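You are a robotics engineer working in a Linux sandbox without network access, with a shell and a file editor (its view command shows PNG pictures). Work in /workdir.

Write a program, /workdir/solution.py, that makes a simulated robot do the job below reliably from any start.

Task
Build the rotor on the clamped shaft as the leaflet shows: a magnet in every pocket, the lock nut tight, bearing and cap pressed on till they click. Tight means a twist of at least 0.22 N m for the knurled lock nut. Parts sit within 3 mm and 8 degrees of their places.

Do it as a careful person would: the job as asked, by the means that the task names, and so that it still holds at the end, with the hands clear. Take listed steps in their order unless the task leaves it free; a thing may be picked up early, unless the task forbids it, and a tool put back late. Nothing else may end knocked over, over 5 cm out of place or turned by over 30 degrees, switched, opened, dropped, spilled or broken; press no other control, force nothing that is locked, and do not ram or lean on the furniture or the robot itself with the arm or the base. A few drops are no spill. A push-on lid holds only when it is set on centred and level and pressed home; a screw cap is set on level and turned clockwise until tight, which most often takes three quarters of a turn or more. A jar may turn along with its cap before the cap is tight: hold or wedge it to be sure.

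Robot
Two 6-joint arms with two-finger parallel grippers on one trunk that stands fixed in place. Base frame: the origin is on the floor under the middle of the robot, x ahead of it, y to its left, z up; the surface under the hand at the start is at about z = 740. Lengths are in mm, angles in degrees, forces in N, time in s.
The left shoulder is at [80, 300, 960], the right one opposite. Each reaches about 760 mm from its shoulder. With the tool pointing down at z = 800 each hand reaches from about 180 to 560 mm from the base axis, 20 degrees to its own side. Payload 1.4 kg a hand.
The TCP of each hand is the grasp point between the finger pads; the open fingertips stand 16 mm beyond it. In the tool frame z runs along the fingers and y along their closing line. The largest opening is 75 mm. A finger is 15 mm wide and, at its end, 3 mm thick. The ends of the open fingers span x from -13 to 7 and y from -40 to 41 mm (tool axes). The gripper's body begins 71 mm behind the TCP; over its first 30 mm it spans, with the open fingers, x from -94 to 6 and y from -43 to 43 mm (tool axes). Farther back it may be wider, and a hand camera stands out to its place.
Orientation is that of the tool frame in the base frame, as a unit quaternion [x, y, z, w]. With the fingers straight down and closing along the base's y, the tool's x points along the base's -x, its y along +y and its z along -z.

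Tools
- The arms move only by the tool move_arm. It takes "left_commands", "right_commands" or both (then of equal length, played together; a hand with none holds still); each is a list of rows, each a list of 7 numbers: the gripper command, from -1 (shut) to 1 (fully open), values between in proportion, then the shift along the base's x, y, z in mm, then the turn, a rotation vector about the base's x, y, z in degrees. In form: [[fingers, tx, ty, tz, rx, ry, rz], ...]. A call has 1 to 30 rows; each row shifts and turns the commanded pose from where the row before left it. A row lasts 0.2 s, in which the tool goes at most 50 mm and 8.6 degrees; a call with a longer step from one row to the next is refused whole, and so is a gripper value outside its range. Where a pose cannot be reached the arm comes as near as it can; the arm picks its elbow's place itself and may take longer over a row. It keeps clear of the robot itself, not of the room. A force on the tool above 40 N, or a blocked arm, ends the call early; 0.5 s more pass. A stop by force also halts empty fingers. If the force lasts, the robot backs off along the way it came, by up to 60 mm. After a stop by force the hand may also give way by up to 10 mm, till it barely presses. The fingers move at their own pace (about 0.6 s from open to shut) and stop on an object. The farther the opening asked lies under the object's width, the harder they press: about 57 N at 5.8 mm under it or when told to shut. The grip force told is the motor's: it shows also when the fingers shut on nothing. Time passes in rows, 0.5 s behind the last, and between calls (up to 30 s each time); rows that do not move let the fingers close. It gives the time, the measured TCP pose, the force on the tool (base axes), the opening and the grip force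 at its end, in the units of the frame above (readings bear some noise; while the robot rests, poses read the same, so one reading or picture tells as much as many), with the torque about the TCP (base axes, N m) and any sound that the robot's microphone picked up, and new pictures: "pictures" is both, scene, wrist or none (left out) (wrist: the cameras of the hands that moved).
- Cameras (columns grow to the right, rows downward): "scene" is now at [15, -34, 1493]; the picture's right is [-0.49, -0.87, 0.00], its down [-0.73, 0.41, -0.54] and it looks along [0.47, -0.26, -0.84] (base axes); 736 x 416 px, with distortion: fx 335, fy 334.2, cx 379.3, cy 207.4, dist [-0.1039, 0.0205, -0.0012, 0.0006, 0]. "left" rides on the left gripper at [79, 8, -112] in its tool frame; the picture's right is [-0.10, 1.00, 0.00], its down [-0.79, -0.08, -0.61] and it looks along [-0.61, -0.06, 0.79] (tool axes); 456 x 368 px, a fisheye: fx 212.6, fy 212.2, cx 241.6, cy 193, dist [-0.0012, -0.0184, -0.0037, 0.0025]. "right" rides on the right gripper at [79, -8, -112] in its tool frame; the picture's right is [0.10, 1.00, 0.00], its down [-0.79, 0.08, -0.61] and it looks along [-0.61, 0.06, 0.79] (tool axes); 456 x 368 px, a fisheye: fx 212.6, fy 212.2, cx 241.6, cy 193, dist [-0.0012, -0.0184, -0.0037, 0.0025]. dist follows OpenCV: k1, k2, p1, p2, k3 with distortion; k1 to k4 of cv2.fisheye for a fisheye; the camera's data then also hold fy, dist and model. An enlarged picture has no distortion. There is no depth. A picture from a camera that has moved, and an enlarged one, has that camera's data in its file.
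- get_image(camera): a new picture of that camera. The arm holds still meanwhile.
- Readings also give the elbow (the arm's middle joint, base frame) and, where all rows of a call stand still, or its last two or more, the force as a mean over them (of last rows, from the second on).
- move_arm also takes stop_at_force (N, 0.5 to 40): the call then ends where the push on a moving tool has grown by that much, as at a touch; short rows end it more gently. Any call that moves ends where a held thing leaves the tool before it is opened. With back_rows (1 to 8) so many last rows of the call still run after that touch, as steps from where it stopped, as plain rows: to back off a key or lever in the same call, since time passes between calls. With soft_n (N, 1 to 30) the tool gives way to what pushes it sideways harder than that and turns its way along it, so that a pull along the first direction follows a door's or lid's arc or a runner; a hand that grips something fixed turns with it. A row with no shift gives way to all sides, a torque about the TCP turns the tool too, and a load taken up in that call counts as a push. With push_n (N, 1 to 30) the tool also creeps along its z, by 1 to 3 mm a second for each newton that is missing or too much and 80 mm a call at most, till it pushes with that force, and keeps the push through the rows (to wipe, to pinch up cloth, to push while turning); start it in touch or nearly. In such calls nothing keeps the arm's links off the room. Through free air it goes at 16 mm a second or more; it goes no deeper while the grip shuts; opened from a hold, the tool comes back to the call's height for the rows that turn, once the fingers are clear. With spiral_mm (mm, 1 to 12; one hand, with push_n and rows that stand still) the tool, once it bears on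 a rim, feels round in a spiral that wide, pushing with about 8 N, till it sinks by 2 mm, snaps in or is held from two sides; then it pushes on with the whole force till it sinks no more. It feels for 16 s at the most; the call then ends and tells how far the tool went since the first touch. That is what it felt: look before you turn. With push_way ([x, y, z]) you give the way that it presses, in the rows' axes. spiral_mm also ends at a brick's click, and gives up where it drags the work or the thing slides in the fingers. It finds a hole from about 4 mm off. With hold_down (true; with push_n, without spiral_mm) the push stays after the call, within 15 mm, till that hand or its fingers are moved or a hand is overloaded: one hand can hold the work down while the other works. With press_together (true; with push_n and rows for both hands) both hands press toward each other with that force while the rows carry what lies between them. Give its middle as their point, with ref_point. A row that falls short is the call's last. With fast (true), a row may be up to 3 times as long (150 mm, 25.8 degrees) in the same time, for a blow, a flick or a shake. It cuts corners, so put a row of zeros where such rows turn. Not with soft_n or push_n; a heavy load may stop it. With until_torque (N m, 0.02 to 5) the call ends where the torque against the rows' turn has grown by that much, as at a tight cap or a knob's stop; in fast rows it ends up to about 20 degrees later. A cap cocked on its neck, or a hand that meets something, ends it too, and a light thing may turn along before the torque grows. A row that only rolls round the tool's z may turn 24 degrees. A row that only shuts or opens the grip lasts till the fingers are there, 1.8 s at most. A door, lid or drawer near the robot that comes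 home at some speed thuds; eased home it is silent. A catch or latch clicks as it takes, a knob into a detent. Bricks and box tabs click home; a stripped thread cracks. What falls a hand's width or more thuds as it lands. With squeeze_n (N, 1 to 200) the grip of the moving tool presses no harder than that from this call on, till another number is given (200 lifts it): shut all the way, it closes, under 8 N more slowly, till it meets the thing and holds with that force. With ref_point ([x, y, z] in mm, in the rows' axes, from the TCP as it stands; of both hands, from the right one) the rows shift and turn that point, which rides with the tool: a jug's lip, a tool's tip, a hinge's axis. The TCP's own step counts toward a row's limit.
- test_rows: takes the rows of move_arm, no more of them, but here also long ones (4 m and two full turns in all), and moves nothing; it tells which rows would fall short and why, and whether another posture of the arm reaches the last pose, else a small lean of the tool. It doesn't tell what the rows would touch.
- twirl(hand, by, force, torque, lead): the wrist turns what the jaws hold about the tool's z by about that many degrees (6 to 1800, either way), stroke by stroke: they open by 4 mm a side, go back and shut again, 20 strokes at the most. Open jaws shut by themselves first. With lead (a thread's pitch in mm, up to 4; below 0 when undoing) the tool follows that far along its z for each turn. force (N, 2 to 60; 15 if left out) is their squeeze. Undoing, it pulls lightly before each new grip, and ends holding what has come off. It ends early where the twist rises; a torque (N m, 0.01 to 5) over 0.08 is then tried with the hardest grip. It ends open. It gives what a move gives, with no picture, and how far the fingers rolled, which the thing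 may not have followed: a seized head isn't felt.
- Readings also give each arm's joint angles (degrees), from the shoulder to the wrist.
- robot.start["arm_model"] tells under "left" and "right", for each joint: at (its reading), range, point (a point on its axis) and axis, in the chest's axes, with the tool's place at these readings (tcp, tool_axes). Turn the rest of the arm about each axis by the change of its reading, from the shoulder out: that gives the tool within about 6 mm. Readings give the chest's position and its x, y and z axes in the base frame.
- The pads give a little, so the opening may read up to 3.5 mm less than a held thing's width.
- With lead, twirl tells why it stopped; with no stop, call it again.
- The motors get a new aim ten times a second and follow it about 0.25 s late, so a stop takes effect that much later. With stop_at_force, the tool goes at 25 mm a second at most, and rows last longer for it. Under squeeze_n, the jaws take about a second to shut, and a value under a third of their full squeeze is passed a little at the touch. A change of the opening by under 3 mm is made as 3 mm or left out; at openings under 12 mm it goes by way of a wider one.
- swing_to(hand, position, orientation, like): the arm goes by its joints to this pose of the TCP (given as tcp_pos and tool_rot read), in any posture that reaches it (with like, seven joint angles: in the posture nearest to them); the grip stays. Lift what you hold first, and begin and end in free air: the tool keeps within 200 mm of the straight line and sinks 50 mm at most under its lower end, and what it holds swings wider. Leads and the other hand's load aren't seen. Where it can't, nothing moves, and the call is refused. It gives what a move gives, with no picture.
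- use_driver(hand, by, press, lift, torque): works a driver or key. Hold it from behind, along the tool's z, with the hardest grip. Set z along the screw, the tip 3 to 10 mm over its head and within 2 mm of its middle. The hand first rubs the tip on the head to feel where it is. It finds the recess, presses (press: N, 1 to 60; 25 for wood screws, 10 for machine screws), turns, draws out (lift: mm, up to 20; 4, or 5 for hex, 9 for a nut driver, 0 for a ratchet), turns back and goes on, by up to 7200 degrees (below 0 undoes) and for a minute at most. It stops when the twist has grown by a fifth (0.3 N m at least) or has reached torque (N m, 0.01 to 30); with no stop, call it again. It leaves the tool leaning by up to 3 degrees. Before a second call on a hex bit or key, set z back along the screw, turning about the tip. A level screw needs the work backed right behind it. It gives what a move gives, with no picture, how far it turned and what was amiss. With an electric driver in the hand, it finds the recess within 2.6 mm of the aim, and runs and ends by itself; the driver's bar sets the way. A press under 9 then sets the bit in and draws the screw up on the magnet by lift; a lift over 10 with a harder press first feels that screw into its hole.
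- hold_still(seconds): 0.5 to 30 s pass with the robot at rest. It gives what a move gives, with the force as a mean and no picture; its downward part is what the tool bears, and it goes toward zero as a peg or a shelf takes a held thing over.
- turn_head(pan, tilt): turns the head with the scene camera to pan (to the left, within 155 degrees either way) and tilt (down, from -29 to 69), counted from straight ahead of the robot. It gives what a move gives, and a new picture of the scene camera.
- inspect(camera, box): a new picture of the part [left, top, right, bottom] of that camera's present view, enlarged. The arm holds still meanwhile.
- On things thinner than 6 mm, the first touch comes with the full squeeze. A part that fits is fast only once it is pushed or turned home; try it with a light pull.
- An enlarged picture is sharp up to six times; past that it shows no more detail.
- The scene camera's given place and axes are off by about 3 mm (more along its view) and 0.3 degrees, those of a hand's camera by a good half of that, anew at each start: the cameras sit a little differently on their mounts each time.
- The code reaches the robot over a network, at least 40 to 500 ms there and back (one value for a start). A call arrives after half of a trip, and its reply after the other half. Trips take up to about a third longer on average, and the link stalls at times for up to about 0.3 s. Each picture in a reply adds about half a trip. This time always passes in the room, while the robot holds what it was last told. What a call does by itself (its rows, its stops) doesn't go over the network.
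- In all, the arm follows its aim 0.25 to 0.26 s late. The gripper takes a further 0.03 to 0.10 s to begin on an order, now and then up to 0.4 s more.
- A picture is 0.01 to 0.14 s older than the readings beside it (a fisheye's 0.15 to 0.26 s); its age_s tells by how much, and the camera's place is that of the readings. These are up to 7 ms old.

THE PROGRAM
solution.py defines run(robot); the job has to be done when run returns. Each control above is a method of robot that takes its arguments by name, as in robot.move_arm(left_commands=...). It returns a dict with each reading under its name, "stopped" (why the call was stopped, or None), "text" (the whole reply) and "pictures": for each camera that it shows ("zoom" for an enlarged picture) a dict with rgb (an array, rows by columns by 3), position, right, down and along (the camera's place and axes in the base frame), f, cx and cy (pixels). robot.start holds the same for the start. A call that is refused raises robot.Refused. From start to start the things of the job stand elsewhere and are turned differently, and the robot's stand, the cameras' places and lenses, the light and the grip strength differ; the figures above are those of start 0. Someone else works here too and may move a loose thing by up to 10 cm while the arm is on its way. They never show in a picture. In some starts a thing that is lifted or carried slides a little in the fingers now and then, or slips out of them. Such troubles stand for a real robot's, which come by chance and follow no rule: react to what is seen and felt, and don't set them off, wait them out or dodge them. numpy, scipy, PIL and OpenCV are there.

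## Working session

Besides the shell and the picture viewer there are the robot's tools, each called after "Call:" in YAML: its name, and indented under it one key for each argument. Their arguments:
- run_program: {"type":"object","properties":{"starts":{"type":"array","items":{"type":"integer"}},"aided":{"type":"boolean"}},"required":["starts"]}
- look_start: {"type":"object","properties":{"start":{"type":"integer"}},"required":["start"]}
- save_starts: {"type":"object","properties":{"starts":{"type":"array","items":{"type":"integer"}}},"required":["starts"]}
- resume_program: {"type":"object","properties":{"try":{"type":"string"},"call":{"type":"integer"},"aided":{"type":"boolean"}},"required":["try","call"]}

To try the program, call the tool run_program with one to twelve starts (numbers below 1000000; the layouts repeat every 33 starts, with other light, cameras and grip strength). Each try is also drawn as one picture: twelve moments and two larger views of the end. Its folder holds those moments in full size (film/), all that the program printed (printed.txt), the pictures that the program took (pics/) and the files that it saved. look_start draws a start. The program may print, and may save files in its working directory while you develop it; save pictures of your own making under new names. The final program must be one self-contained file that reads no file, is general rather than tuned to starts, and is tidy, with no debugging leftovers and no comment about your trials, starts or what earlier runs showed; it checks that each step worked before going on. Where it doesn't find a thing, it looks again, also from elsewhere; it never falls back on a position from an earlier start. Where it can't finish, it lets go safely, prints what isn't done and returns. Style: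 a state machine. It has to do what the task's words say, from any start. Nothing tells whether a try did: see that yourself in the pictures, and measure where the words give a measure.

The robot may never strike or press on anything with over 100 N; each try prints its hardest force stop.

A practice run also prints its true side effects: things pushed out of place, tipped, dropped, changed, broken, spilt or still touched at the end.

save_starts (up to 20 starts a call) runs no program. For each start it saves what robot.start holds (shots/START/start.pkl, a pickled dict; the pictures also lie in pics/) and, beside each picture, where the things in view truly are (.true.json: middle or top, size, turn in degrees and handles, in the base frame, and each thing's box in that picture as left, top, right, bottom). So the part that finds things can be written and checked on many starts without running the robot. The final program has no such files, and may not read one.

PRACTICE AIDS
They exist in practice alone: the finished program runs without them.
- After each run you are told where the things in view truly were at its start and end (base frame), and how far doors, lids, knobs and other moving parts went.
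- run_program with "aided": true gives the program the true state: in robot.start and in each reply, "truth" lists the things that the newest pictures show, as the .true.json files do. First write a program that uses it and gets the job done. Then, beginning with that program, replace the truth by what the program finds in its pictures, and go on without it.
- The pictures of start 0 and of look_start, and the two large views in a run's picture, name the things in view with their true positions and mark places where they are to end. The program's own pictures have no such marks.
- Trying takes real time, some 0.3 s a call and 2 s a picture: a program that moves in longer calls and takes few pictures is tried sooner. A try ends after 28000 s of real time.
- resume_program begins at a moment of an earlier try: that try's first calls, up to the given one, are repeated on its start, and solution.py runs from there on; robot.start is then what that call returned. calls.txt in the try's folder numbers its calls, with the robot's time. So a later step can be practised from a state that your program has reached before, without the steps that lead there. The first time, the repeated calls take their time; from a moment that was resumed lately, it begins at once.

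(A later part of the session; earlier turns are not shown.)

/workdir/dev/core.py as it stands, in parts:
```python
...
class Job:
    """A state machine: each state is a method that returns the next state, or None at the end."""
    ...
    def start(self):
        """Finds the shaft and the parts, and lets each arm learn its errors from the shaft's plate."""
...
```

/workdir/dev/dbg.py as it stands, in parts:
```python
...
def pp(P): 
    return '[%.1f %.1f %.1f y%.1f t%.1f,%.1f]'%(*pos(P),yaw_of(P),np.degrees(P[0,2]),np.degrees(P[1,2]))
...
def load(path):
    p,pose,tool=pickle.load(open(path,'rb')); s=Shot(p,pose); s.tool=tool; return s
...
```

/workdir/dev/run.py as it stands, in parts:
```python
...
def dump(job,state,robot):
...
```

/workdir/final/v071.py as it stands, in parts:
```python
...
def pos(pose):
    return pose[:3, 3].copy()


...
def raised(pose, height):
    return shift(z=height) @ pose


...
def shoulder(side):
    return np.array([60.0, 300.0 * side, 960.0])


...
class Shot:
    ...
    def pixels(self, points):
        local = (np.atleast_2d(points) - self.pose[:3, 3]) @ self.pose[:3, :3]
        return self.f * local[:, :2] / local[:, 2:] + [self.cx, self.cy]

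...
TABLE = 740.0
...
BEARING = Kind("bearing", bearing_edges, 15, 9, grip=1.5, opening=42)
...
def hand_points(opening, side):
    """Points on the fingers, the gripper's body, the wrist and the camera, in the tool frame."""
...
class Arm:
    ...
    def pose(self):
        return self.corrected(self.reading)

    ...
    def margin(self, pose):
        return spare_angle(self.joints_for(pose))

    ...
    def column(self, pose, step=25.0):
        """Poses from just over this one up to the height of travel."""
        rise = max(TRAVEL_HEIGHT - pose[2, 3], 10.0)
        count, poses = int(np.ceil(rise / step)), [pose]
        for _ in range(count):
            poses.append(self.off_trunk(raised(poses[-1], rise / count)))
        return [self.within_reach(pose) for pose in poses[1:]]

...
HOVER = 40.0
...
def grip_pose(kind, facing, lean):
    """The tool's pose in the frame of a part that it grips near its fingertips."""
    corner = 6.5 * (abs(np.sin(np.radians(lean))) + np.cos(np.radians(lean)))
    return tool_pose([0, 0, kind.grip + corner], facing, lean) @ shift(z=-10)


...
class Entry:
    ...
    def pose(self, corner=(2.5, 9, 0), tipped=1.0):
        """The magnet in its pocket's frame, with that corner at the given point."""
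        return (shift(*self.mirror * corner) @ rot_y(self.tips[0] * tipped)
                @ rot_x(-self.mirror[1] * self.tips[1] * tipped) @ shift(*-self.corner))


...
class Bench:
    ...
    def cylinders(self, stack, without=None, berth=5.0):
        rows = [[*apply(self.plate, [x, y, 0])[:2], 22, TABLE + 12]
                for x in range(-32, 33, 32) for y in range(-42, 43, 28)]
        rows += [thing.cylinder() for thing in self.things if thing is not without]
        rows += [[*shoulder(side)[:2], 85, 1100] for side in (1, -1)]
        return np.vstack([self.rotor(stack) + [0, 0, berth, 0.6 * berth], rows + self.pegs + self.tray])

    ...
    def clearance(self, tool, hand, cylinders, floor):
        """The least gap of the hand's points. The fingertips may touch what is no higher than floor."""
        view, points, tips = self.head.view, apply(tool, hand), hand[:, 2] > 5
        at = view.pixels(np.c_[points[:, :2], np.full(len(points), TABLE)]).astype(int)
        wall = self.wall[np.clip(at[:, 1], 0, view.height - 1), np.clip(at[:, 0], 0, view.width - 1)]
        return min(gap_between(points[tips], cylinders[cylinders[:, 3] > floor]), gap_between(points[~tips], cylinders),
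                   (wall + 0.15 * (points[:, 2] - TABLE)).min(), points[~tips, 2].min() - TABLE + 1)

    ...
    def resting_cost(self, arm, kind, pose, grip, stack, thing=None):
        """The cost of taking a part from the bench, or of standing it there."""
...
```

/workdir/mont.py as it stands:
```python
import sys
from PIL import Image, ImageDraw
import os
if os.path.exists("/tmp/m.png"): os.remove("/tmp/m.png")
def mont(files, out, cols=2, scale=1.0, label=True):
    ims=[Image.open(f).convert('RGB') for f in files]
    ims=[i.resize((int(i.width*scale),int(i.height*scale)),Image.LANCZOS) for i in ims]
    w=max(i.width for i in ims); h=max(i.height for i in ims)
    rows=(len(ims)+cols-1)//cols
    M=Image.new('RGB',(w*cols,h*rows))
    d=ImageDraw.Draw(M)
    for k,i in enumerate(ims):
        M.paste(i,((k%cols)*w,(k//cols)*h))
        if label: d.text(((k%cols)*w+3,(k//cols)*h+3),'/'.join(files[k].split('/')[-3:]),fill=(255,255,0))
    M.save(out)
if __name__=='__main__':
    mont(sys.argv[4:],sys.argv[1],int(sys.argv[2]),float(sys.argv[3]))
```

Call:
run_program:
  starts: [20,21,22,23,24,25,26,27]

```text
start 20: the program ran to its end; ended at 1525 s after 920 calls; force stops 0; side effects: none; picture: runs/071_start20/film.png
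truly, at the start (base frame, mm): balance disc middle [521.0, -117.0, 759.0], turned -90.0 degrees; rotor core middle [603.0, -120.0, 753.0], turned -55.0 degrees; magnet block middle [322.0, 349.0, 759.0], turned -82.0 degrees; magnet block middle [328.0, 304.0, 759.0], turned -82.0 degrees; magnet block middle [334.0, 258.0, 759.0], turned -82.0 degrees; magnet block middle [340.0, 212.0, 759.0], turned -82.0 degrees; magnet block middle [377.0, 356.0, 759.0], turned -82.0 degrees; magnet block middle [383.0, 311.0, 759.0], turned -82.0 degrees; balance disc middle [521.0, -212.0, 759.0], turned -90.0 degrees; rotor core middle [327.0, 75.0, 753.0], turned -66.0 degrees; magnet block middle [389.0, 265.0, 759.0], turned -82.0 degrees; magnet block middle [395.0, 220.0, 759.0], turned -82.0 degrees; magnet block middle [431.0, 364.0, 759.0], turned -82.0 degrees; magnet block middle [437.0, 318.0, 759.0], turned -82.0 degrees; magnet block middle [443.0, 272.0, 759.0], turned -82.0 degrees; magnet block middle [449.0, 227.0, 759.0], turned -82.0 degrees
truly, at the end (base frame, mm): balance disc middle [455.0, 70.0, 843.0], turned -60.0 degrees; rotor core middle [455.0, 70.0, 828.0], turned -86.0 degrees; magnet block middle [465.0, 90.0, 802.0], turned -27.0 degrees; magnet block middle [467.0, 51.0, 802.0], turned -148.0 degrees; magnet block middle [445.0, 50.0, 802.0], turned 152.0 degrees; magnet block middle [477.0, 71.0, 802.0], turned -88.0 degrees; magnet block middle [465.0, 90.0, 827.0], turned -27.0 degrees; magnet block middle [445.0, 50.0, 827.0], turned 154.0 degrees; balance disc middle [455.0, 70.0, 786.0], turned -58.0 degrees; rotor core middle [455.0, 70.0, 802.0], turned -87.0 degrees; magnet block middle [432.0, 69.0, 827.0], turned -87.0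 degrees; magnet block middle [442.0, 88.0, 827.0], turned 33.0 degrees; magnet block middle [432.0, 69.0, 802.0], turned -89.0 degrees; magnet block middle [442.0, 88.0, 802.0], turned -147.0 degrees; magnet block middle [477.0, 72.0, 827.0], turned -87.0 degrees; magnet block middle [467.0, 52.0, 827.0], turned -148.0 degrees
The rotor is built.

start 21: the program ran to its end; ended at 1752 s after 943 calls; force stops 0; side effects: none; picture: runs/071_start21/film.png
truly, at the start (base frame, mm): balance disc middle [602.0, -213.0, 759.0], turned -80.0 degrees; rotor core middle [252.0, -282.0, 753.0], turned 8.0 degrees; magnet block middle [322.0, 257.0, 759.0], turned -66.0 degrees; magnet block middle [341.0, 215.0, 759.0], turned -66.0 degrees; magnet block middle [359.0, 173.0, 759.0], turned -66.0 degrees; magnet block middle [378.0, 131.0, 759.0], turned -66.0 degrees; magnet block middle [373.0, 279.0, 759.0], turned -66.0 degrees; magnet block middle [391.0, 237.0, 759.0], turned -66.0 degrees; balance disc middle [618.0, -307.0, 759.0], turned -80.0 degrees; rotor core middle [513.0, -243.0, 758.0], turned 131.0 degrees; magnet block middle [410.0, 195.0, 759.0], turned -66.0 degrees; magnet block middle [428.0, 153.0, 759.0], turned -66.0 degrees; magnet block middle [423.0, 302.0, 759.0], turned -66.0 degrees; magnet block middle [441.0, 259.0, 759.0], turned -66.0 degrees; magnet block middle [460.0, 217.0, 759.0], turned -66.0 degrees; magnet block middle [478.0, 175.0, 759.0], turned -66.0 degrees
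truly, at the end (base frame, mm): balance disc middle [455.0, -30.0, 843.0], turned -100.0 degrees; rotor core middle [455.0, -30.0, 802.0], turned -95.0 degrees; magnet block middle [433.0, -31.0, 828.0], turned -88.0 degrees; magnet block middle [477.0, -30.0, 828.0], turned -89.0 degrees; magnet block middle [467.0, -12.0, 802.0], turned -35.0 degrees; magnet block middle [477.0, -32.0, 802.0], turned -95.0 degrees; magnet block middle [466.0, -11.0, 828.0], turned -28.0 degrees; magnet block middle [464.0, -50.0, 802.0], turned 26.0 degrees; balance disc middle [455.0, -30.0, 786.0], turned -101.0 degrees; rotor core middle [455.0, -30.0, 828.0], turned -88.0 degrees; magnet block middle [445.0, -50.0, 828.0], turned -28.0 degrees; magnet block middle [442.0, -49.0, 802.0], turned -35.0 degrees; magnet block middle [467.0, -49.0, 828.0], turned -148.0 degrees; magnet block middle [432.0, -28.0, 802.0], turned -94.0 degrees; magnet block middle [445.0, -10.0, 802.0], turned -155.0 degrees; magnet block middle [444.0, -11.0, 828.0], turned -149.0 degrees
The rotor is built.

start 22: the program ran to its end; ended at 2106 s after 1197 calls; force stops 0; side effects: none; picture: runs/071_start22/film.png
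truly, at the start (base frame, mm): balance disc middle [520.0, -99.0, 759.0], turned -90.0 degrees; rotor core middle [242.0, -183.0, 753.0], turned 39.0 degrees; magnet block middle [393.0, 328.0, 759.0], turned -112.0 degrees; magnet block middle [376.0, 285.0, 759.0], turned -112.0 degrees; magnet block middle [359.0, 243.0, 759.0], turned -112.0 degrees; magnet block middle [342.0, 200.0, 759.0], turned -112.0 degrees; magnet block middle [444.0, 307.0, 759.0], turned -112.0 degrees; magnet block middle [427.0, 264.0, 759.0], turned -112.0 degrees; balance disc middle [520.0, -194.0, 759.0], turned -90.0 degrees; rotor core middle [618.0, -161.0, 753.0], turned 11.0 degrees; magnet block middle [410.0, 222.0, 759.0], turned -112.0 degrees; magnet block middle [393.0, 179.0, 759.0], turned -112.0 degrees; magnet block middle [495.0, 286.0, 759.0], turned -112.0 degrees; magnet block middle [478.0, 244.0, 759.0], turned -112.0 degrees; magnet block middle [461.0, 201.0, 759.0], turned -112.0 degrees; magnet block middle [444.0, 159.0, 759.0], turned -112.0 degrees
truly, at the end (base frame, mm): balance disc middle [454.0, 70.0, 843.0], turned -35.0 degrees; rotor core middle [455.0, 70.0, 802.0], turned -95.0 degrees; magnet block middle [477.0, 69.0, 827.0], turned -92.0 degrees; magnet block middle [467.0, 88.0, 827.0], turned -32.0 degrees; magnet block middle [467.0, 88.0, 802.0], turned -34.0 degrees; magnet block middle [477.0, 68.0, 802.0], turned -94.0 degrees; magnet block middle [445.0, 90.0, 802.0], turned -154.0 degrees; magnet block middle [445.0, 90.0, 827.0], turned -151.0 degrees; balance disc middle [455.0, 70.0, 786.0], turned -164.0 degrees; rotor core middle [455.0, 70.0, 828.0], turned -92.0 degrees; magnet block middle [433.0, 71.0, 827.0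], turned -91.0 degrees; magnet block middle [443.0, 51.0, 827.0], turned 148.0 degrees; magnet block middle [433.0, 72.0, 802.0], turned -94.0 degrees; magnet block middle [465.0, 50.0, 827.0], turned -152.0 degrees; magnet block middle [464.0, 50.0, 802.0], turned -155.0 degrees; magnet block middle [442.0, 52.0, 802.0], turned 145.0 degrees
Not done: bearing, cap (no bearing is to be seen and reached)

start 23: the program ran to its end; ended at 92 s after 42 calls; force stops 0; side effects: none; picture: runs/071_start23/film.png
truly, at the start (base frame, mm): balance disc middle [521.0, -236.0, 759.0], turned -90.0 degrees; rotor core middle [536.0, -5.0, 753.0], turned -44.0 degrees; magnet block middle [458.0, 266.0, 759.0], turned -121.0 degrees; magnet block middle [434.0, 227.0, 759.0], turned -121.0 degrees; magnet block middle [411.0, 188.0, 759.0], turned -121.0 degrees; magnet block middle [387.0, 148.0, 759.0], turned -121.0 degrees; magnet block middle [505.0, 238.0, 759.0], turned -121.0 degrees; magnet block middle [481.0, 198.0, 759.0], turned -121.0 degrees; balance disc middle [521.0, -331.0, 759.0], turned -90.0 degrees; rotor core middle [605.0, -106.0, 753.0], turned 96.0 degrees; magnet block middle [458.0, 159.0, 759.0], turned -121.0 degrees; magnet block middle [434.0, 120.0, 759.0], turned -121.0 degrees; magnet block middle [552.0, 209.0, 759.0], turned -121.0 degrees; magnet block middle [528.0, 170.0, 759.0], turned -121.0 degrees; magnet block middle [505.0, 130.0, 759.0], turned -121.0 degrees; magnet block middle [481.0, 91.0, 759.0], turned -121.0 degrees
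truly, at the end (base frame, mm): balance disc middle [521.0, -236.0, 759.0], turned -90.0 degrees; rotor core middle [536.0, -5.0, 753.0], turned -44.0 degrees; magnet block middle [458.0, 266.0, 759.0], turned -121.0 degrees; magnet block middle [434.0, 227.0, 759.0], turned -121.0 degrees; magnet block middle [411.0, 188.0, 759.0], turned -121.0 degrees; magnet block middle [387.0, 148.0, 759.0], turned -121.0 degrees; magnet block middle [505.0, 238.0, 759.0], turned -121.0 degrees; magnet block middle [481.0, 198.0, 759.0], turned -121.0 degrees; balance disc middle [521.0, -331.0, 759.0], turned -90.0 degrees; rotor core middle [605.0, -106.0, 753.0], turned 96.0 degrees; magnet block middle [458.0, 159.0, 759.0], turned -121.0 degrees; magnet block middle [434.0, 120.0, 759.0], turned -121.0 degrees; magnet block middle [552.0, 209.0, 759.0], turned -121.0 degrees; magnet block middle [528.0, 170.0, 759.0], turned -121.0 degrees; magnet block middle [505.0, 130.0, 759.0], turned -121.0 degrees; magnet block middle [481.0, 91.0, 759.0], turned -121.0 degrees
Not done: disc, core, magnet, magnet, magnet, magnet, magnet, magnet, core, magnet, magnet, magnet, magnet, magnet, magnet, disc, nut, bearing, cap (it found no way there; nothing moved)

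start 24: the program ran to its end; ended at 1554 s after 916 calls; force stops 0; side effects: none; picture: runs/071_start24/film.png
truly, at the start (base frame, mm): balance disc middle [531.0, -133.0, 759.0], turned -92.0 degrees; rotor core middle [328.0, -48.0, 753.0], turned 71.0 degrees; magnet block middle [432.0, 281.0, 759.0], turned -62.0 degrees; magnet block middle [454.0, 240.0, 759.0], turned -62.0 degrees; magnet block middle [476.0, 200.0, 759.0], turned -62.0 degrees; magnet block middle [497.0, 159.0, 759.0], turned -62.0 degrees; magnet block middle [480.0, 307.0, 759.0], turned -62.0 degrees; magnet block middle [502.0, 266.0, 759.0], turned -62.0 degrees; balance disc middle [528.0, -228.0, 759.0], turned -92.0 degrees; rotor core middle [281.0, -336.0, 753.0], turned 66.0 degrees; magnet block middle [524.0, 226.0, 759.0], turned -62.0 degrees; magnet block middle [546.0, 185.0, 759.0], turned -62.0 degrees; magnet block middle [529.0, 333.0, 759.0], turned -62.0 degrees; magnet block middle [551.0, 292.0, 759.0], turned -62.0 degrees; magnet block middle [572.0, 252.0, 759.0], turned -62.0 degrees; magnet block middle [594.0, 211.0, 759.0], turned -62.0 degrees
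truly, at the end (base frame, mm): balance disc middle [455.0, 70.0, 786.0], turned -70.0 degrees; rotor core middle [455.0, 70.0, 802.0], turned -88.0 degrees; magnet block middle [432.0, 70.0, 827.0], turned -90.0 degrees; magnet block middle [444.0, 50.0, 827.0], turned 150.0 degrees; magnet block middle [477.0, 70.0, 827.0], turned -90.0 degrees; magnet block middle [444.0, 50.0, 802.0], turned 152.0 degrees; magnet block middle [444.0, 89.0, 827.0], turned -150.0 degrees; balance disc middle [455.0, 71.0, 843.0], turned -61.0 degrees; rotor core middle [455.0, 70.0, 828.0], turned -90.0 degrees; magnet block middle [465.0, 90.0, 802.0], turned -28.0 degrees; magnet block middle [466.0, 51.0, 827.0], turned -150.0 degrees; magnet block middle [433.0, 69.0, 802.0], turned -89.0 degrees; magnet block middle [477.0, 71.0, 802.0], turned -88.0 degrees; magnet block middle [443.0, 89.0, 802.0], turned -146.0 degrees; knurled lock nut middle [455.0, 70.0, 852.0], turned 178.0 degrees; red-sealed bearing middle [455.0, 70.0, 866.0], turned 30.0 degrees
The rotor is built.

start 25: the program ran to its end; ended at 2265 s after 1039 calls; force stops 0; side effects: none; picture: runs/071_start25/film.png
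truly, at the start (base frame, mm): balance disc middle [603.0, -166.0, 759.0], turned -91.0 degrees; rotor core middle [543.0, -344.0, 758.0], turned 164.0 degrees; magnet block middle [398.0, 269.0, 759.0], turned -88.0 degrees; magnet block middle [400.0, 223.0, 759.0], turned -88.0 degrees; magnet block middle [401.0, 177.0, 759.0], turned -88.0 degrees; magnet block middle [403.0, 131.0, 759.0], turned -88.0 degrees; magnet block middle [453.0, 271.0, 759.0], turned -88.0 degrees; magnet block middle [455.0, 225.0, 759.0], turned -88.0 degrees; balance disc middle [601.0, -261.0, 759.0], turned -91.0 degrees; rotor core middle [620.0, -14.0, 753.0], turned -94.0 degrees; magnet block middle [456.0, 179.0, 759.0], turned -88.0 degrees; magnet block middle [458.0, 133.0, 759.0], turned -88.0 degrees; magnet block middle [508.0, 273.0, 759.0], turned -88.0 degrees; magnet block middle [510.0, 227.0, 759.0], turned -88.0 degrees; magnet block middle [511.0, 181.0, 759.0], turned -88.0 degrees; magnet block middle [513.0, 135.0, 759.0], turned -88.0 degrees
truly, at the end (base frame, mm): balance disc middle [505.0, 21.0, 843.0], turned -51.0 degrees; rotor core middle [505.0, 20.0, 802.0], turned -88.0 degrees; magnet block middle [493.0, 39.0, 802.0], turned -148.0 degrees; magnet block middle [527.0, 20.0, 827.0], turned -91.0 degrees; magnet block middle [517.0, 1.0, 802.0], turned -148.0 degrees; magnet block middle [494.0, 0.0, 802.0], turned -28.0 degrees; magnet block middle [494.0, 1.0, 827.0], turned -31.0 degrees; magnet block middle [527.0, 21.0, 802.0], turned -87.0 degrees; balance disc middle [505.0, 20.0, 786.0], turned -28.0 degrees; rotor core middle [505.0, 20.0, 828.0], turned -90.0 degrees; magnet block middle [516.0, 1.0, 827.0], turned -152.0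 degrees; magnet block middle [515.0, 40.0, 802.0], turned -28.0 degrees; magnet block middle [482.0, 20.0, 827.0], turned -91.0 degrees; magnet block middle [483.0, 19.0, 802.0], turned -89.0 degrees; magnet block middle [516.0, 39.0, 827.0], turned -31.0 degrees; knurled lock nut middle [505.0, 20.0, 852.0], turned 39.0 degrees
The rotor is built.

start 26: the program ran to its end; ended at 1845 s after 970 calls; force stops 0; side effects: none; picture: runs/071_start26/film.png
truly, at the start (base frame, mm): balance disc middle [521.0, -267.0, 759.0], turned -90.0 degrees; rotor core middle [507.0, 100.0, 753.0], turned 91.0 degrees; magnet block middle [311.0, 230.0, 759.0], turned -92.0 degrees; magnet block middle [309.0, 184.0, 759.0], turned -92.0 degrees; magnet block middle [308.0, 138.0, 759.0], turned -92.0 degrees; magnet block middle [306.0, 92.0, 759.0], turned -92.0 degrees; magnet block middle [366.0, 228.0, 759.0], turned -92.0 degrees; magnet block middle [364.0, 182.0, 759.0], turned -92.0 degrees; balance disc middle [521.0, -362.0, 759.0], turned -90.0 degrees; rotor core middle [534.0, -583.0, 753.0], turned 132.0 degrees; magnet block middle [363.0, 136.0, 759.0], turned -92.0 degrees; magnet block middle [361.0, 90.0, 759.0], turned -92.0 degrees; magnet block middle [421.0, 226.0, 759.0], turned -92.0 degrees; magnet block middle [419.0, 180.0, 759.0], turned -92.0 degrees; magnet block middle [418.0, 134.0, 759.0], turned -92.0 degrees; magnet block middle [416.0, 88.0, 759.0], turned -92.0 degrees
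truly, at the end (base frame, mm): balance disc middle [455.0, -80.0, 786.0], turned -108.0 degrees; rotor core middle [455.0, -80.0, 828.0], turned -87.0 degrees; magnet block middle [443.0, -61.0, 827.0], turned -147.0 degrees; magnet block middle [445.0, -100.0, 827.0], turned -28.0 degrees; magnet block middle [467.0, -99.0, 827.0], turned -148.0 degrees; magnet block middle [467.0, -99.0, 802.0], turned -148.0 degrees; magnet block middle [465.0, -60.0, 827.0], turned -27.0 degrees; magnet block middle [433.0, -81.0, 827.0], turned -89.0 degrees; balance disc middle [455.0, -80.0, 843.0], turned -140.0 degrees; rotor core middle [455.0, -80.0, 802.0], turned -87.0 degrees; magnet block middle [477.0, -79.0, 827.0], turned -89.0 degrees; magnet block middle [477.0, -80.0, 802.0], turned -88.0 degrees; magnet block middle [433.0, -81.0, 802.0], turned -88.0 degrees; magnet block middle [443.0, -61.0, 802.0], turned -148.0 degrees; magnet block middle [445.0, -100.0, 802.0], turned -28.0 degrees; magnet block middle [465.0, -60.0, 802.0], turned -28.0 degrees
The rotor is built.

start 27: the program ran to its end; ended at 1917 s after 966 calls; force stops 0; side effects: none; picture: runs/071_start27/film.png
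truly, at the start (base frame, mm): balance disc middle [521.0, -217.0, 759.0], turned -90.0 degrees; rotor core middle [554.0, -27.0, 753.0], turned -61.0 degrees; magnet block middle [393.0, 243.0, 759.0], turned -74.0 degrees; magnet block middle [406.0, 199.0, 759.0], turned -74.0 degrees; magnet block middle [418.0, 155.0, 759.0], turned -74.0 degrees; magnet block middle [431.0, 111.0, 759.0], turned -74.0 degrees; magnet block middle [446.0, 259.0, 759.0], turned -74.0 degrees; magnet block middle [458.0, 215.0, 759.0], turned -74.0 degrees; balance disc middle [521.0, -312.0, 759.0], turned -90.0 degrees; rotor core middle [436.0, -515.0, 753.0], turned -89.0 degrees; magnet block middle [471.0, 170.0, 759.0], turned -74.0 degrees; magnet block middle [484.0, 126.0, 759.0], turned -74.0 degrees; magnet block middle [498.0, 274.0, 759.0], turned -74.0 degrees; magnet block middle [511.0, 230.0, 759.0], turned -74.0 degrees; magnet block middle [524.0, 186.0, 759.0], turned -74.0 degrees; magnet block middle [537.0, 141.0, 759.0], turned -74.0 degrees
truly, at the end (base frame, mm): balance disc middle [455.0, -30.0, 843.0], turned -82.0 degrees; rotor core middle [455.0, -30.0, 802.0], turned -97.0 degrees; magnet block middle [444.0, -11.0, 828.0], turned -151.0 degrees; magnet block middle [433.0, -30.0, 828.0], turned -91.0 degrees; magnet block middle [477.0, -30.0, 828.0], turned -91.0 degrees; magnet block middle [477.0, -33.0, 802.0], turned -97.0 degrees; magnet block middle [467.0, -11.0, 828.0], turned -30.0 degrees; magnet block middle [468.0, -12.0, 802.0], turned -37.0 degrees; balance disc middle [455.0, -30.0, 786.0], turned -26.0 degrees; rotor core middle [455.0, -30.0, 828.0], turned -91.0 degrees; magnet block middle [444.0, -49.0, 828.0],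 turned -30.0 degrees; magnet block middle [441.0, -48.0, 802.0], turned -37.0 degrees; magnet block middle [433.0, -27.0, 802.0], turned -96.0 degrees; magnet block middle [446.0, -10.0, 802.0], turned -157.0 degrees; knurled lock nut middle [455.0, -30.0, 852.0], turned -83.0 degrees; red-sealed bearing middle [455.0, -30.0, 866.0], turned 121.0 degrees
The rotor is built.
```

```bash
cd /workdir; head -8 runs/071_start23/calls.txt | cut -c1-260; echo; head -6 runs/071_start22/calls.txt | cut -c1-260; ls runs/071_start22; ls runs/071_start22/pics | wc -l; ls runs/071_start23/pics | head
```

```text
1 1.7 s swing_to
2 3.5 s swing_to
3 4.9 s turn_head
4 5.6 s inspect
5 6.1 s inspect
6 6.6 s inspect
7 7.0 s inspect
8 7.4 s inspect

1 1.6 s swing_to
2 3.2 s swing_to
3 4.5 s turn_head
4 4.9 s inspect
5 5.1 s inspect
6 5.3 s inspect
calls.txt
film
film.png
pics
printed.txt
solution.py
634
000_left.json
000_left.png
000_right.json
000_right.png
000_scene.json
000_scene.png
003_scene.json
003_scene.png
004_zoom.json
004_zoom.png
```

View /workdir/runs/071_start22/film.png

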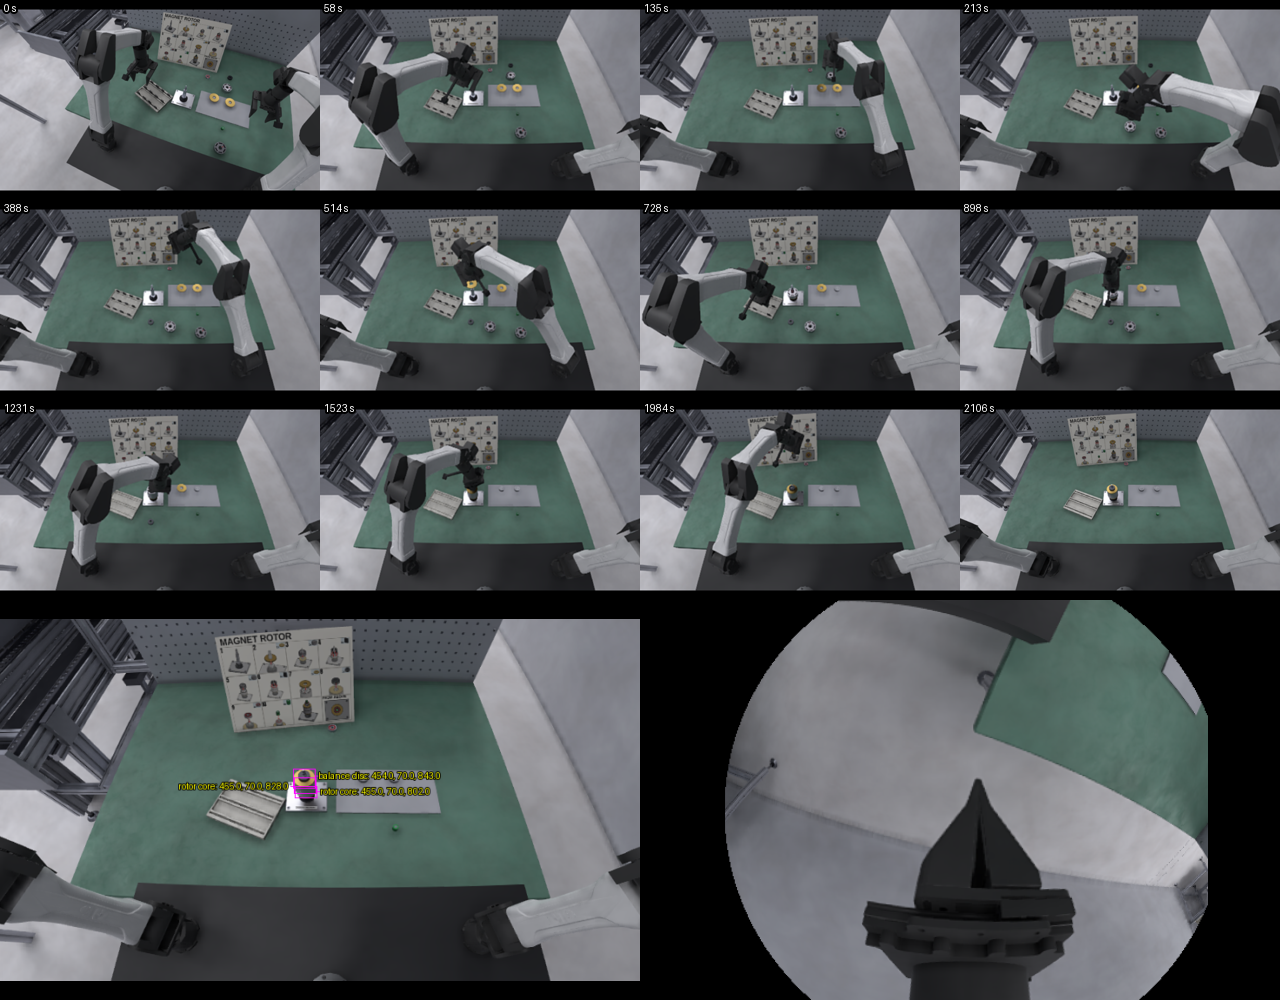

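Call:
save_starts:
  starts: [22,23]

```text
shots/22: start.pkl, pics/000_scene.true.json, pics/000_right.true.json, pics/000_left.true.json
shots/23: start.pkl, pics/000_scene.true.json, pics/000_right.true.json, pics/000_left.true.json
```

```bash
cd /workdir; awk '{printf "%s:%s:%s ", $1,$2,substr($4,1,5)}' runs/071_start23/calls.txt; echo; cat runs/071_start23/printed.txt | cut -c1-300
```

```text
1:1.7:swing 2:3.5:swing 3:4.9:turn_ 4:5.6:inspe 5:6.1:inspe 6:6.6:inspe 7:7.0:inspe 8:7.4:inspe 9:7.8:inspe 10:8.2:inspe 11:8.6:inspe 12:9.0:inspe 13:10.9:inspe 14:11.6:inspe 15:12.4:inspe 16:17.3:inspe 17:17.9:inspe 18:18.7:inspe 19:19.2:inspe 20:20.0:inspe 21:20.7:inspe 22:21.4:inspe 23:57.7:move_ 24:58.0:inspe 25:62.3:move_ 26:62.7:inspe 27:69.8:move_ 28:72.2:move_ 29:78.4:move_ 30:78.6:inspe 31:83.1:move_ 32:83.4:inspe 33:89.9:move_ 
Not done: disc, core, magnet, magnet, magnet, magnet, magnet, magnet, core, magnet, magnet, magnet, magnet, magnet, magnet, disc, nut, bearing, cap (it found no way there; nothing moved)
```

View /workdir/runs/071_start23/film.png

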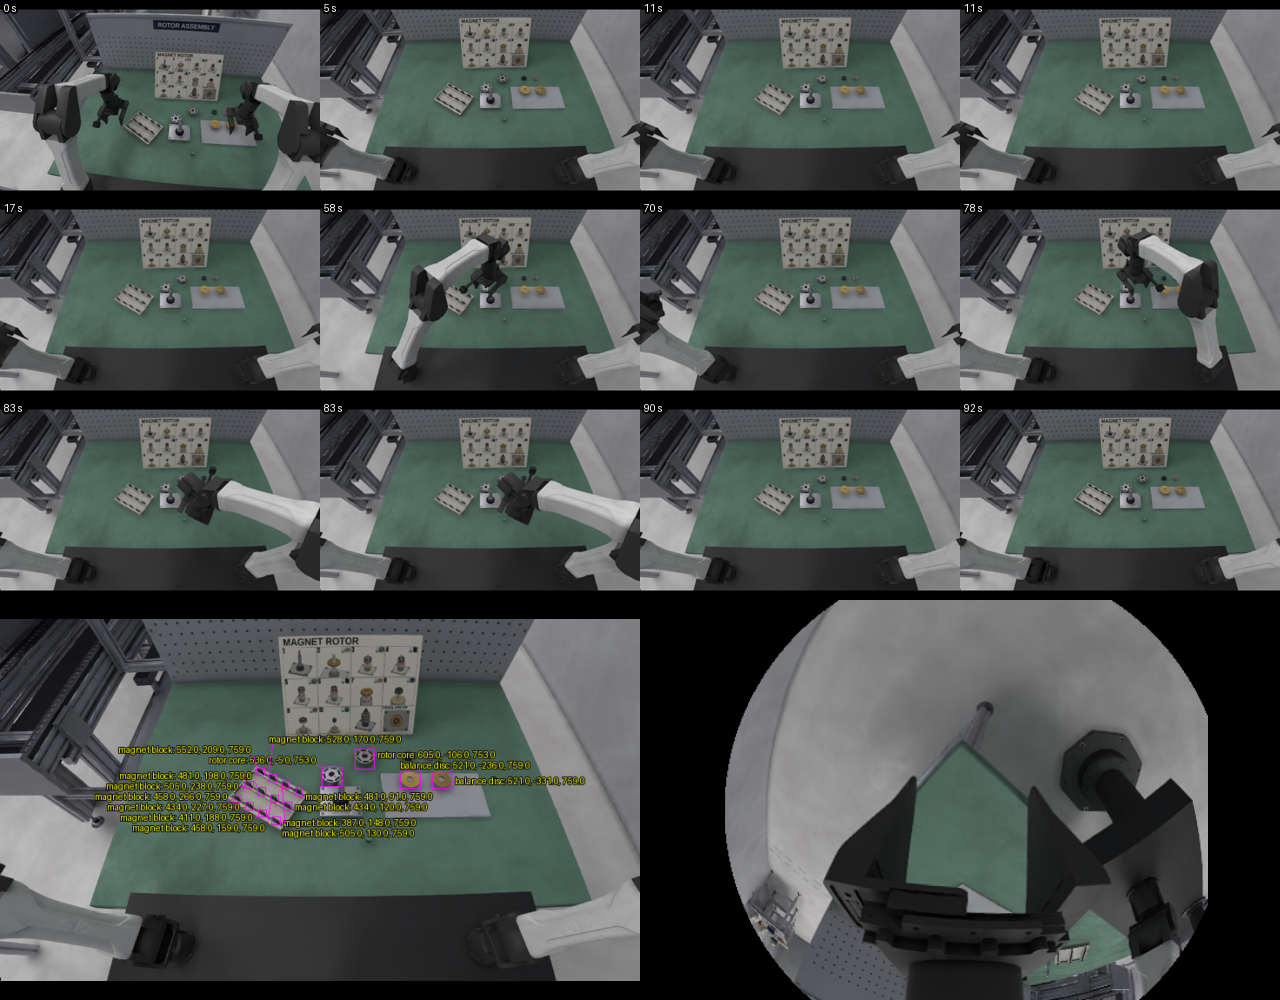

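```bash
cd /workdir; cat runs/071_start23/pics/024_zoom.json | tr -d ' \n' | cut -c1-500; echo; cat > dev/replay.py <<'E'
import sys,json,glob,pickle; sys.path.insert(0,'/workdir/dev')
import numpy as np, cv2, core
from core import *
from dbg import pp
def pic(run,n):
    f=glob.glob('/workdir/runs/%s/pics/%03d_*.json'%(run,n))[0]; p=json.load(open(f)); p['rgb']=cv2.imread(f[:-4]+'png')[...,::-1].copy(); return p
class Fake:
    def __init__(s,run,start): s.run=run; s.n=0; s.start=pickle.load(open('/workdir/shots/%d/start.pkl'%start,'rb'))
    def swing_to(s,**k): s.n+=1; return s.start
    def turn_head(s,**k): s.n+=1; return {'pictures':{'scene':pic(s.run,s.n)}}
    def inspect(s,**k): s.n+=1; return {'pictures':{'zoom':pic(s.run,s.n)}}
def note(*a,**k): print(*[pp(x) if isinstance(x,np.ndarray) and x.shape==(4,4) else ('%.2f'%x if isinstance(x,float) else x) for x in a])
core.note=note
def first(run,start):
    r=Fake(run,start); job=Job(r)
    try: job.start()
    except AttributeError as e: pass
    return job
E
python3 - <<'E'
import sys; sys.path.insert(0,'/workdir/dev')
from replay import *
job=first('071_start23',23); print(pp(job.plate))
pickle.dump(job.plate,open('/tmp/pl23.pkl','wb'))
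import json
for s in (22,23):
  seen={}
  for f in glob.glob('/workdir/shots/%d/pics/*.true.json'%s):
    t=json.load(open(f)); t=t if isinstance(t,list) else t.get('things',t)
    for x in t:
        if 'magnet block' not in str(x.get('name')): seen[(x.get('name'),str(x.get('middle') or x.get('top')))]=1
  print(s,list(seen))
E
python mont.py /tmp/m.png 4 0.6 runs/071_start23/pics/0{24,26,30,32}_zoom.png
```

```text
{"position":[20.7,-0.0,1489.6],"right":[-0.0004,-1.0,0.0],"down":[-0.8654,0.0003,-0.5011],"along":[0.5011,-0.0002,-0.8654],"f":4668.4,"cx":-850.7,"cy":863.3,"age_s":0.024}
Traceback (most recent call last):
  File "<stdin>", line 3, in <module>
  File "/workdir/dev/replay.py", line 16, in first
    try: job.start()
         ~~~~~~~~~^^
  File "/workdir/dev/core.py", line 1620, in start
    plate = self.head.find_plate()
  File "/workdir/dev/core.py", line 826, in find_plate
    match = find_plate(self.close_up(pos(collar), 95), collar, 8, PLATE.yaws, [5, 5, 0.3, 0.1, 0.1, 5])
                       ~~~~~~~~~~~~~^^^^^^^^^^^^^^^^^
  File "/workdir/dev/core.py", line 757, in close_up
    return self.zoom(np.asarray(point) + corners)
           ~~~~~~~~~^^^^^^^^^^^^^^^^^^^^^^^^^^^^^
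  File "/workdir/dev/core.py", line 752, in zoom
    picture = self.robot.inspect(camera="scene", box=[*map(float, low), *map(float, high)])["pictures"]["zoom"]
              ~~~~~~~~~~~~~~~~~~^^^^^^^^^^^^^^^^^^^^^^^^^^^^^^^^^^^^^^^^^^^^^^^^^^^^^^^^^^^
  File "/workdir/dev/replay.py", line 11, in inspect
    def inspect(s,**k): s.n+=1; return {'pictures':{'zoom':pic(s.run,s.n)}}
                                                           ~~~^^^^^^^^^^^
  File "/workdir/dev/replay.py", line 6, in pic
    f=glob.glob('/workdir/runs/%s/pics/%03d_*.json'%(run,n))[0]; p=json.load(open(f)); p['rgb']=cv2.imread(f[:-4]+'png')[...,::-1].copy(); return p
      ~~~~~~~~~~~~~~~~~~~~~~~~~~~~~~~~~~~~~~~~~~~~~~~~~~~~~~^^^
IndexError: list index out of range
Traceback (most recent call last):
  File "/workdir/mont.py", line 17, in <module>
    mont(sys.argv[4:],sys.argv[1],int(sys.argv[2]),float(sys.argv[3]))
    ~~~~^^^^^^^^^^^^^^^^^^^^^^^^^^^^^^^^^^^^^^^^^^^^^^^^^^^^^^^^^^^^^^
  File "/workdir/mont.py", line 6, in mont
    ims=[Image.open(f).convert('RGB') for f in files]
         ~~~~~~~~~~^^^
FileNotFoundError: [Errno 2] No such file or directory: 'runs/071_start23/pics/026_zoom.png'
```

View /tmp/m.png

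```text
The path /tmp/m.png does not exist. Please provide a valid path.
```

```bash
cd /workdir; ls runs/071_start23/pics/*.png | xargs -n1 basename | tr '\n' ' '
```

```text
000_left.png 000_right.png 000_scene.png 003_scene.png 004_zoom.png 005_zoom.png 006_zoom.png 007_zoom.png 008_zoom.png 009_zoom.png 010_zoom.png 011_zoom.png 012_zoom.png 013_zoom.png 015_zoom.png 016_zoom.png 017_zoom.png 019_zoom.png 020_zoom.png 021_zoom.png 022_zoom.png 023_zoom.png 024_zoom.png 027_zoom.png 029_zoom.png 035_zoom.png 037_zoom.png 
```

```bash
cd /workdir; python3 - <<'E'
t=open('dev/replay.py').read()
t=t.replace("f=glob.glob('/workdir/runs/%s/pics/%03d_*.json'%(run,n))[0];","f=sorted(glob.glob('/workdir/runs/%s/pics/*.json'%run),key=lambda f:int(f.split('/')[-1].split('_')[0]))[n];")
open('dev/replay.py','w').write(t)
E
python3 - <<'E'
import sys; sys.path.insert(0,'/workdir/dev')
from replay import *
job=first('071_start23',23); print(pp(job.plate))
pickle.dump(job.plate,open('/tmp/pl23.pkl','wb'))
import json
for s in (22,23):
  seen={}
  for f in glob.glob('/workdir/shots/%d/pics/*.true.json'%s):
    t=json.load(open(f)); t=t if isinstance(t,list) else t.get('things',t)
    for x in t:
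        if 'magnet block' not in str(x.get('name')): seen[(x.get('name'),str(x.get('middle') or x.get('top')))]=1
  print(s,list(seen))
E
python mont.py /tmp/m.png 4 0.6 runs/071_start23/pics/0{27,29,35,37}_zoom.png
```

```text
plate 0.81
stock core 0.84 1.00 [525.2 -5.6 739.7 y-133.5 t0.6,-0.0]
stock core 0.84 1.00 [593.5 -106.6 739.8 y6.1 t0.6,-0.0]
stock disc 0.69 0.80 [509.4 -235.4 758.6 y0.0 t-0.1,0.1]
stock disc 0.66 0.78 [511.2 -330.5 757.1 y0.0 t-0.1,0.1]
stock bearing 0.71 0.98 [608.9 -316.7 740.0 y0.0 t-0.0,0.0]
stock cap 0.86 0.98 [328.3 -103.0 740.0 y-0.0 t0.1,0.1]
stock nut 0.69 1.00 [608.1 -245.3 739.9 y0.0 t0.5,-0.2]
tray [460.0 177.8 740.0 y148.9 t-0.0,-0.0]
[446.4 -31.0 737.9 y0.2 t0.1,-0.0]
22 [('balance disc', 'None'), ('rotor core', 'None')]
23 [('balance disc', 'None'), ('rotor core', 'None')]
```

View /tmp/m.png

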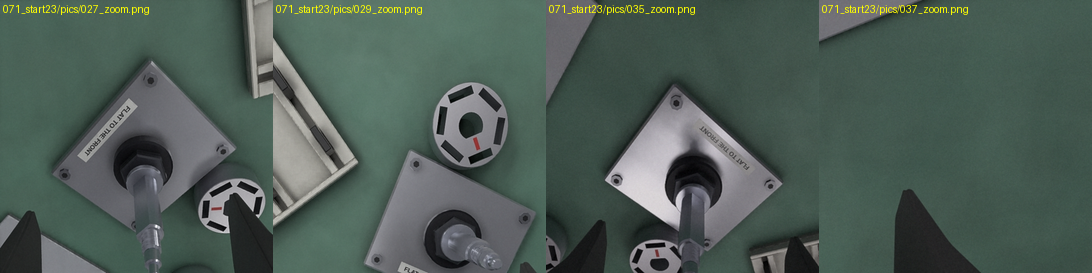

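```bash
cd /workdir; python3 - <<'E'
import sys; sys.path.insert(0,'/workdir/dev')
from replay import *
job=first('071_start22',22); print(pp(job.plate))
b=job.bench
th=[t for t in b.things if t.kind is BEARING]
for t in th:
    x,y=job.head.view.pixels(pos(t.pose))[0].astype(int); print('wall',b.wall[y,x])
    im=job.head.view.rgb.copy(); e=(np.abs(b.wall)<1.5); im[e]=(255,0,0)
    cv2.imwrite('/tmp/a.png',cv2.resize(im[max(0,y-110):y+110,x-160:x+160],None,fx=2,fy=2)[...,::-1])
    for arm in job.arms: print(arm.name,np.hypot(*(pos(t.pose)-shoulder(arm.side))[:2]))
E
python mont.py /tmp/m.png 3 0.8 runs/071_start23/pics/0{13,15}_zoom.png /tmp/a.png
```

```text
plate 0.97
stock core 0.85 1.00 [625.1 -164.3 740.3 y-79.3 t-0.6,0.2]
stock core 0.79 1.00 [245.9 -185.2 740.4 y-51.1 t-0.6,0.5]
stock disc 0.71 0.46 [525.8 -196.1 758.5 y0.0 t-0.0,0.2]
stock disc 0.70 0.54 [526.0 -100.3 758.5 y0.0 t-0.1,0.1]
stock bearing 0.70 0.86 [682.7 -33.0 740.1 y0.0 t-0.5,0.0]
stock cap 0.86 1.00 [358.6 -183.4 740.1 y-0.0 t0.1,0.1]
stock nut 0.69 0.96 [725.7 -176.9 740.1 y0.0 t0.0,-0.1]
tray [427.2 245.7 740.0 y157.9 t0.0,0.0]
[459.6 69.0 742.3 y180.0 t-0.1,-0.0]
wall 55.26364
left 706.1225928696649
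right 677.5249470507075
```

View /tmp/m.png

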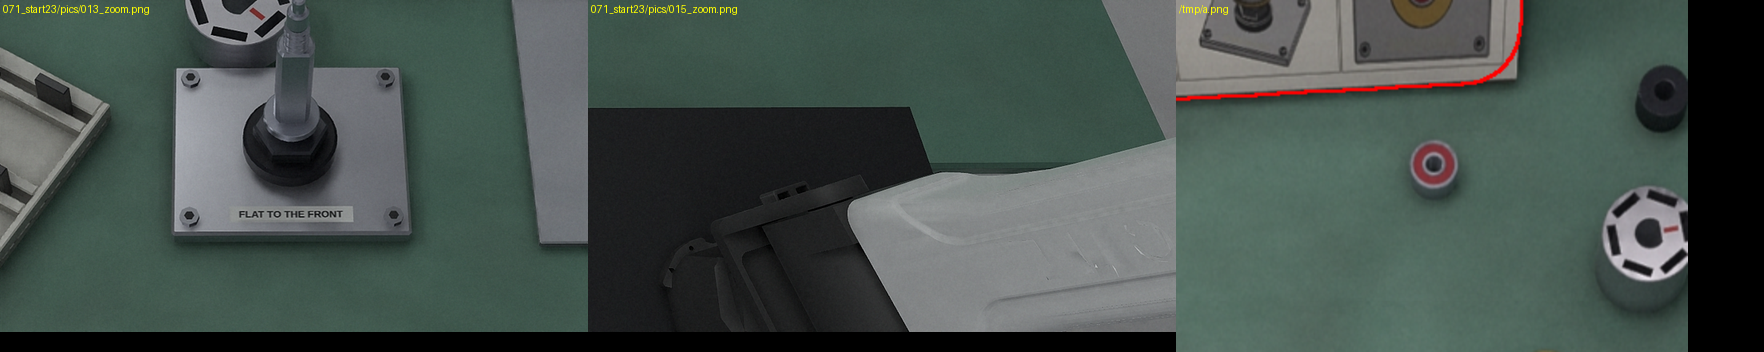

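```bash
cd /workdir; cat > /tmp/t22.py <<'E'
import sys; sys.path.insert(0,'/workdir/dev')
from replay import *
core.note=lambda *a,**k:None
job=first('071_start22',22)
b=job.bench
t=[t for t in b.things if t.kind is BEARING][0]
for arm in job.arms:
  for lean in (35,40,45,50,55,60):
    out=[]
    for facing in range(0,360,10):
        g=grip_pose(BEARING,facing,lean); tools=[t.pose@g,raised(t.pose@g,HOVER)]
        m=[arm.margin(x) for x in tools]
        if min(m)>-6:
            hand=hand_points(42,arm.side); cyl=b.cylinders(b.stack,t); ab=arm.column(tools[-1],50.)
            out.append('%d:m%.0f,%.0f g%.0f %s c%.1f'%(facing,*m,min(b.clearance(x,hand,cyl,TABLE) for x in tools), ['%.0f'%b.clearance(x,hand,cyl,TABLE) if x is not None else None for x in ab], b.resting_cost(arm,BEARING,t.pose,g,b.stack,t)))
    print(arm.name,lean,out[::2][:5])
E
python3 /tmp/t22.py | cut -c1-330; python3 - <<'E'
import json
t=json.load(open('/workdir/shots/22/pics/000_scene.true.json')); print(str(t)[:300])
E
```

```text
left 35 []
left 40 []
left 45 []
left 50 []
left 55 ["320:m6,8 g1 ['20', '20', '20'] cinf", "340:m9,10 g1 ['20', '20', '20'] cinf"]
left 60 ["0:m-1,2 g-13 ['20', '20', '20'] cinf", "320:m20,22 g-13 ['20', '20', '20'] cinf", "340:m21,23 g-13 ['20', '20', '20'] cinf"]
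right 35 []
right 40 []
right 45 ["10:m-1,-5 g5 ['20', '20', '20'] cinf", "30:m4,2 g5 ['20', '20', '20'] cinf"]
right 50 ["0:m11,10 g12 ['20', '20', '20'] c2.7", "20:m22,22 g-9 ['20', '20', '20'] cinf", "40:m17,17 g11 ['20', '20', '20'] c1.9"]
right 55 ["0:m24,24 g1 ['20', '20', '20'] cinf", "20:m32,33 g-21 ['20', '20', '20'] cinf", "40:m28,29 g1 ['20', '20', '20'] cinf", "60:m2,2 g-21 ['20', '20', '20'] cinf"]
right 60 ["0:m32,33 g-13 ['20', '20', '20'] cinf", "20:m40,41 g-19 ['20', '20', '20'] cinf", "40:m36,37 g-13 ['20', '20', '20'] cinf", "60:m16,17 g-20 ['20', '20', '20'] cinf", "350:m22,23 g-13 ['20', '20', '20'] cinf"]
{'time_s': 0.0, 'things': [{'name': 'balance disc', 'centre': [520.0, -99.0, 759.0], 'size': [57.0, 57.0, 5.0], 'yaw': -90.0, 'tilt': 0, 'foot_top_z': [757.0, 762.0], 'box': [481, 192, 504, 213]}, {'name': 'rotor core', 'centre': [242.0, -183.0, 753.0], 'size': [58.0, 58.0, 26.0], 'yaw': 39.0, 'tilt
```

```bash
cd /workdir; python3 - <<'E'
import sys; sys.path.insert(0,'/workdir/dev')
import glob,json,numpy as np
fs=sorted(glob.glob('runs/071_start22/pics/*.json'),key=lambda f:int(f.split('/')[-1].split('_')[0]))
B=np.array([678,-31,745.])
out=[]
for f in fs:
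    p=json.load(open(f)); P=np.array(p['position'])
    if P[2]>1400: continue
    R=np.array([p['right'],p['down'],p['along']]); l=R@(B-P)
    if 'zoom' in f and l[2]>0:
        x,y=p['f']*l[:2]/l[2]+[p['cx'],p['cy']]
        if -100<x<560 and -100<y<560 and l[2]<330: out.append((f.split('/')[-1][:-10],P.round().astype(int).tolist(),int(l[2])))
print(out)
E
awk 'NR>1 && $4=="inspect" && p=="inspect"{c++} $4!="inspect"{ if(c>7) printf "%s@%s(%d) ", $1,$2,c; c=0} {p=$4}' runs/071_start22/calls.txt
```

```text
[('118', [533, -30, 824], 143), ('123', [524, -31, 795], 154), ('153', [496, -29, 871], 200), ('156', [547, -152, 872], 197), ('161', [584, -124, 825], 132), ('166', [579, -124, 796], 135), ('194', [508, -46, 872], 189), ('197', [556, -183, 891], 220), ('249', [348, 5, 978], 325), ('1026', [565, -74, 818], 120), ('1031', [560, -71, 794], 124), ('1053', [461, -19, 921], 244), ('1056', [553, -157, 902], 202), ('1061', [578, -69, 810], 100), ('1066', [572, -65, 785], 106), ('1090', [546, 156, 923], 250), ('1093', [504, 80, 917], 231), ('1171', [527, 132, 920], 247), ('1174', [492, 52, 923], 231)]
23@50.7(18) 133@348.1(14) 172@422.4(14) 1006@1755.7(9) 1042@1818.0(9) 1121@1984.1(9) 
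```

```bash
cd /workdir; python mont.py /tmp/m.png 6 0.55 $(for n in 118 123 153 156 161 166 194 197 1026 1031 1053 1056 1061 1066 1090 1093 1171 1174; do echo runs/071_start22/pics/${n}_zoom.png; done); sed -n '95,135p' runs/071_start22/calls.txt | awk '{printf "%s:%s:%s ", $1,$2,substr($4,1,4)}'
```

```text
95:274.5:move 96:275.3:move 97:276.2:move 98:277.8:move 99:279.6:move 100:310.8:move 101:315.9:move 102:315.9:insp 103:317.0:move 104:318.0:move 105:319.3:move 106:320.3:move 107:320.4:insp 108:322.0:move 109:323.0:move 110:324.1:move 111:324.9:move 112:326.1:move 113:327.4:move 114:328.8:move 115:329.7:move 116:336.3:move 117:337.1:move 118:337.2:insp 119:337.3:insp 120:337.4:insp 121:337.6:insp 122:337.7:insp 123:337.8:insp 124:337.9:insp 125:338.0:insp 126:338.1:insp 127:338.9:insp 128:339.1:insp 129:339.3:insp 130:339.5:insp 131:339.8:insp 132:340.0:insp 133:348.1:move 134:350.0:move 135:350.1:insp 
```

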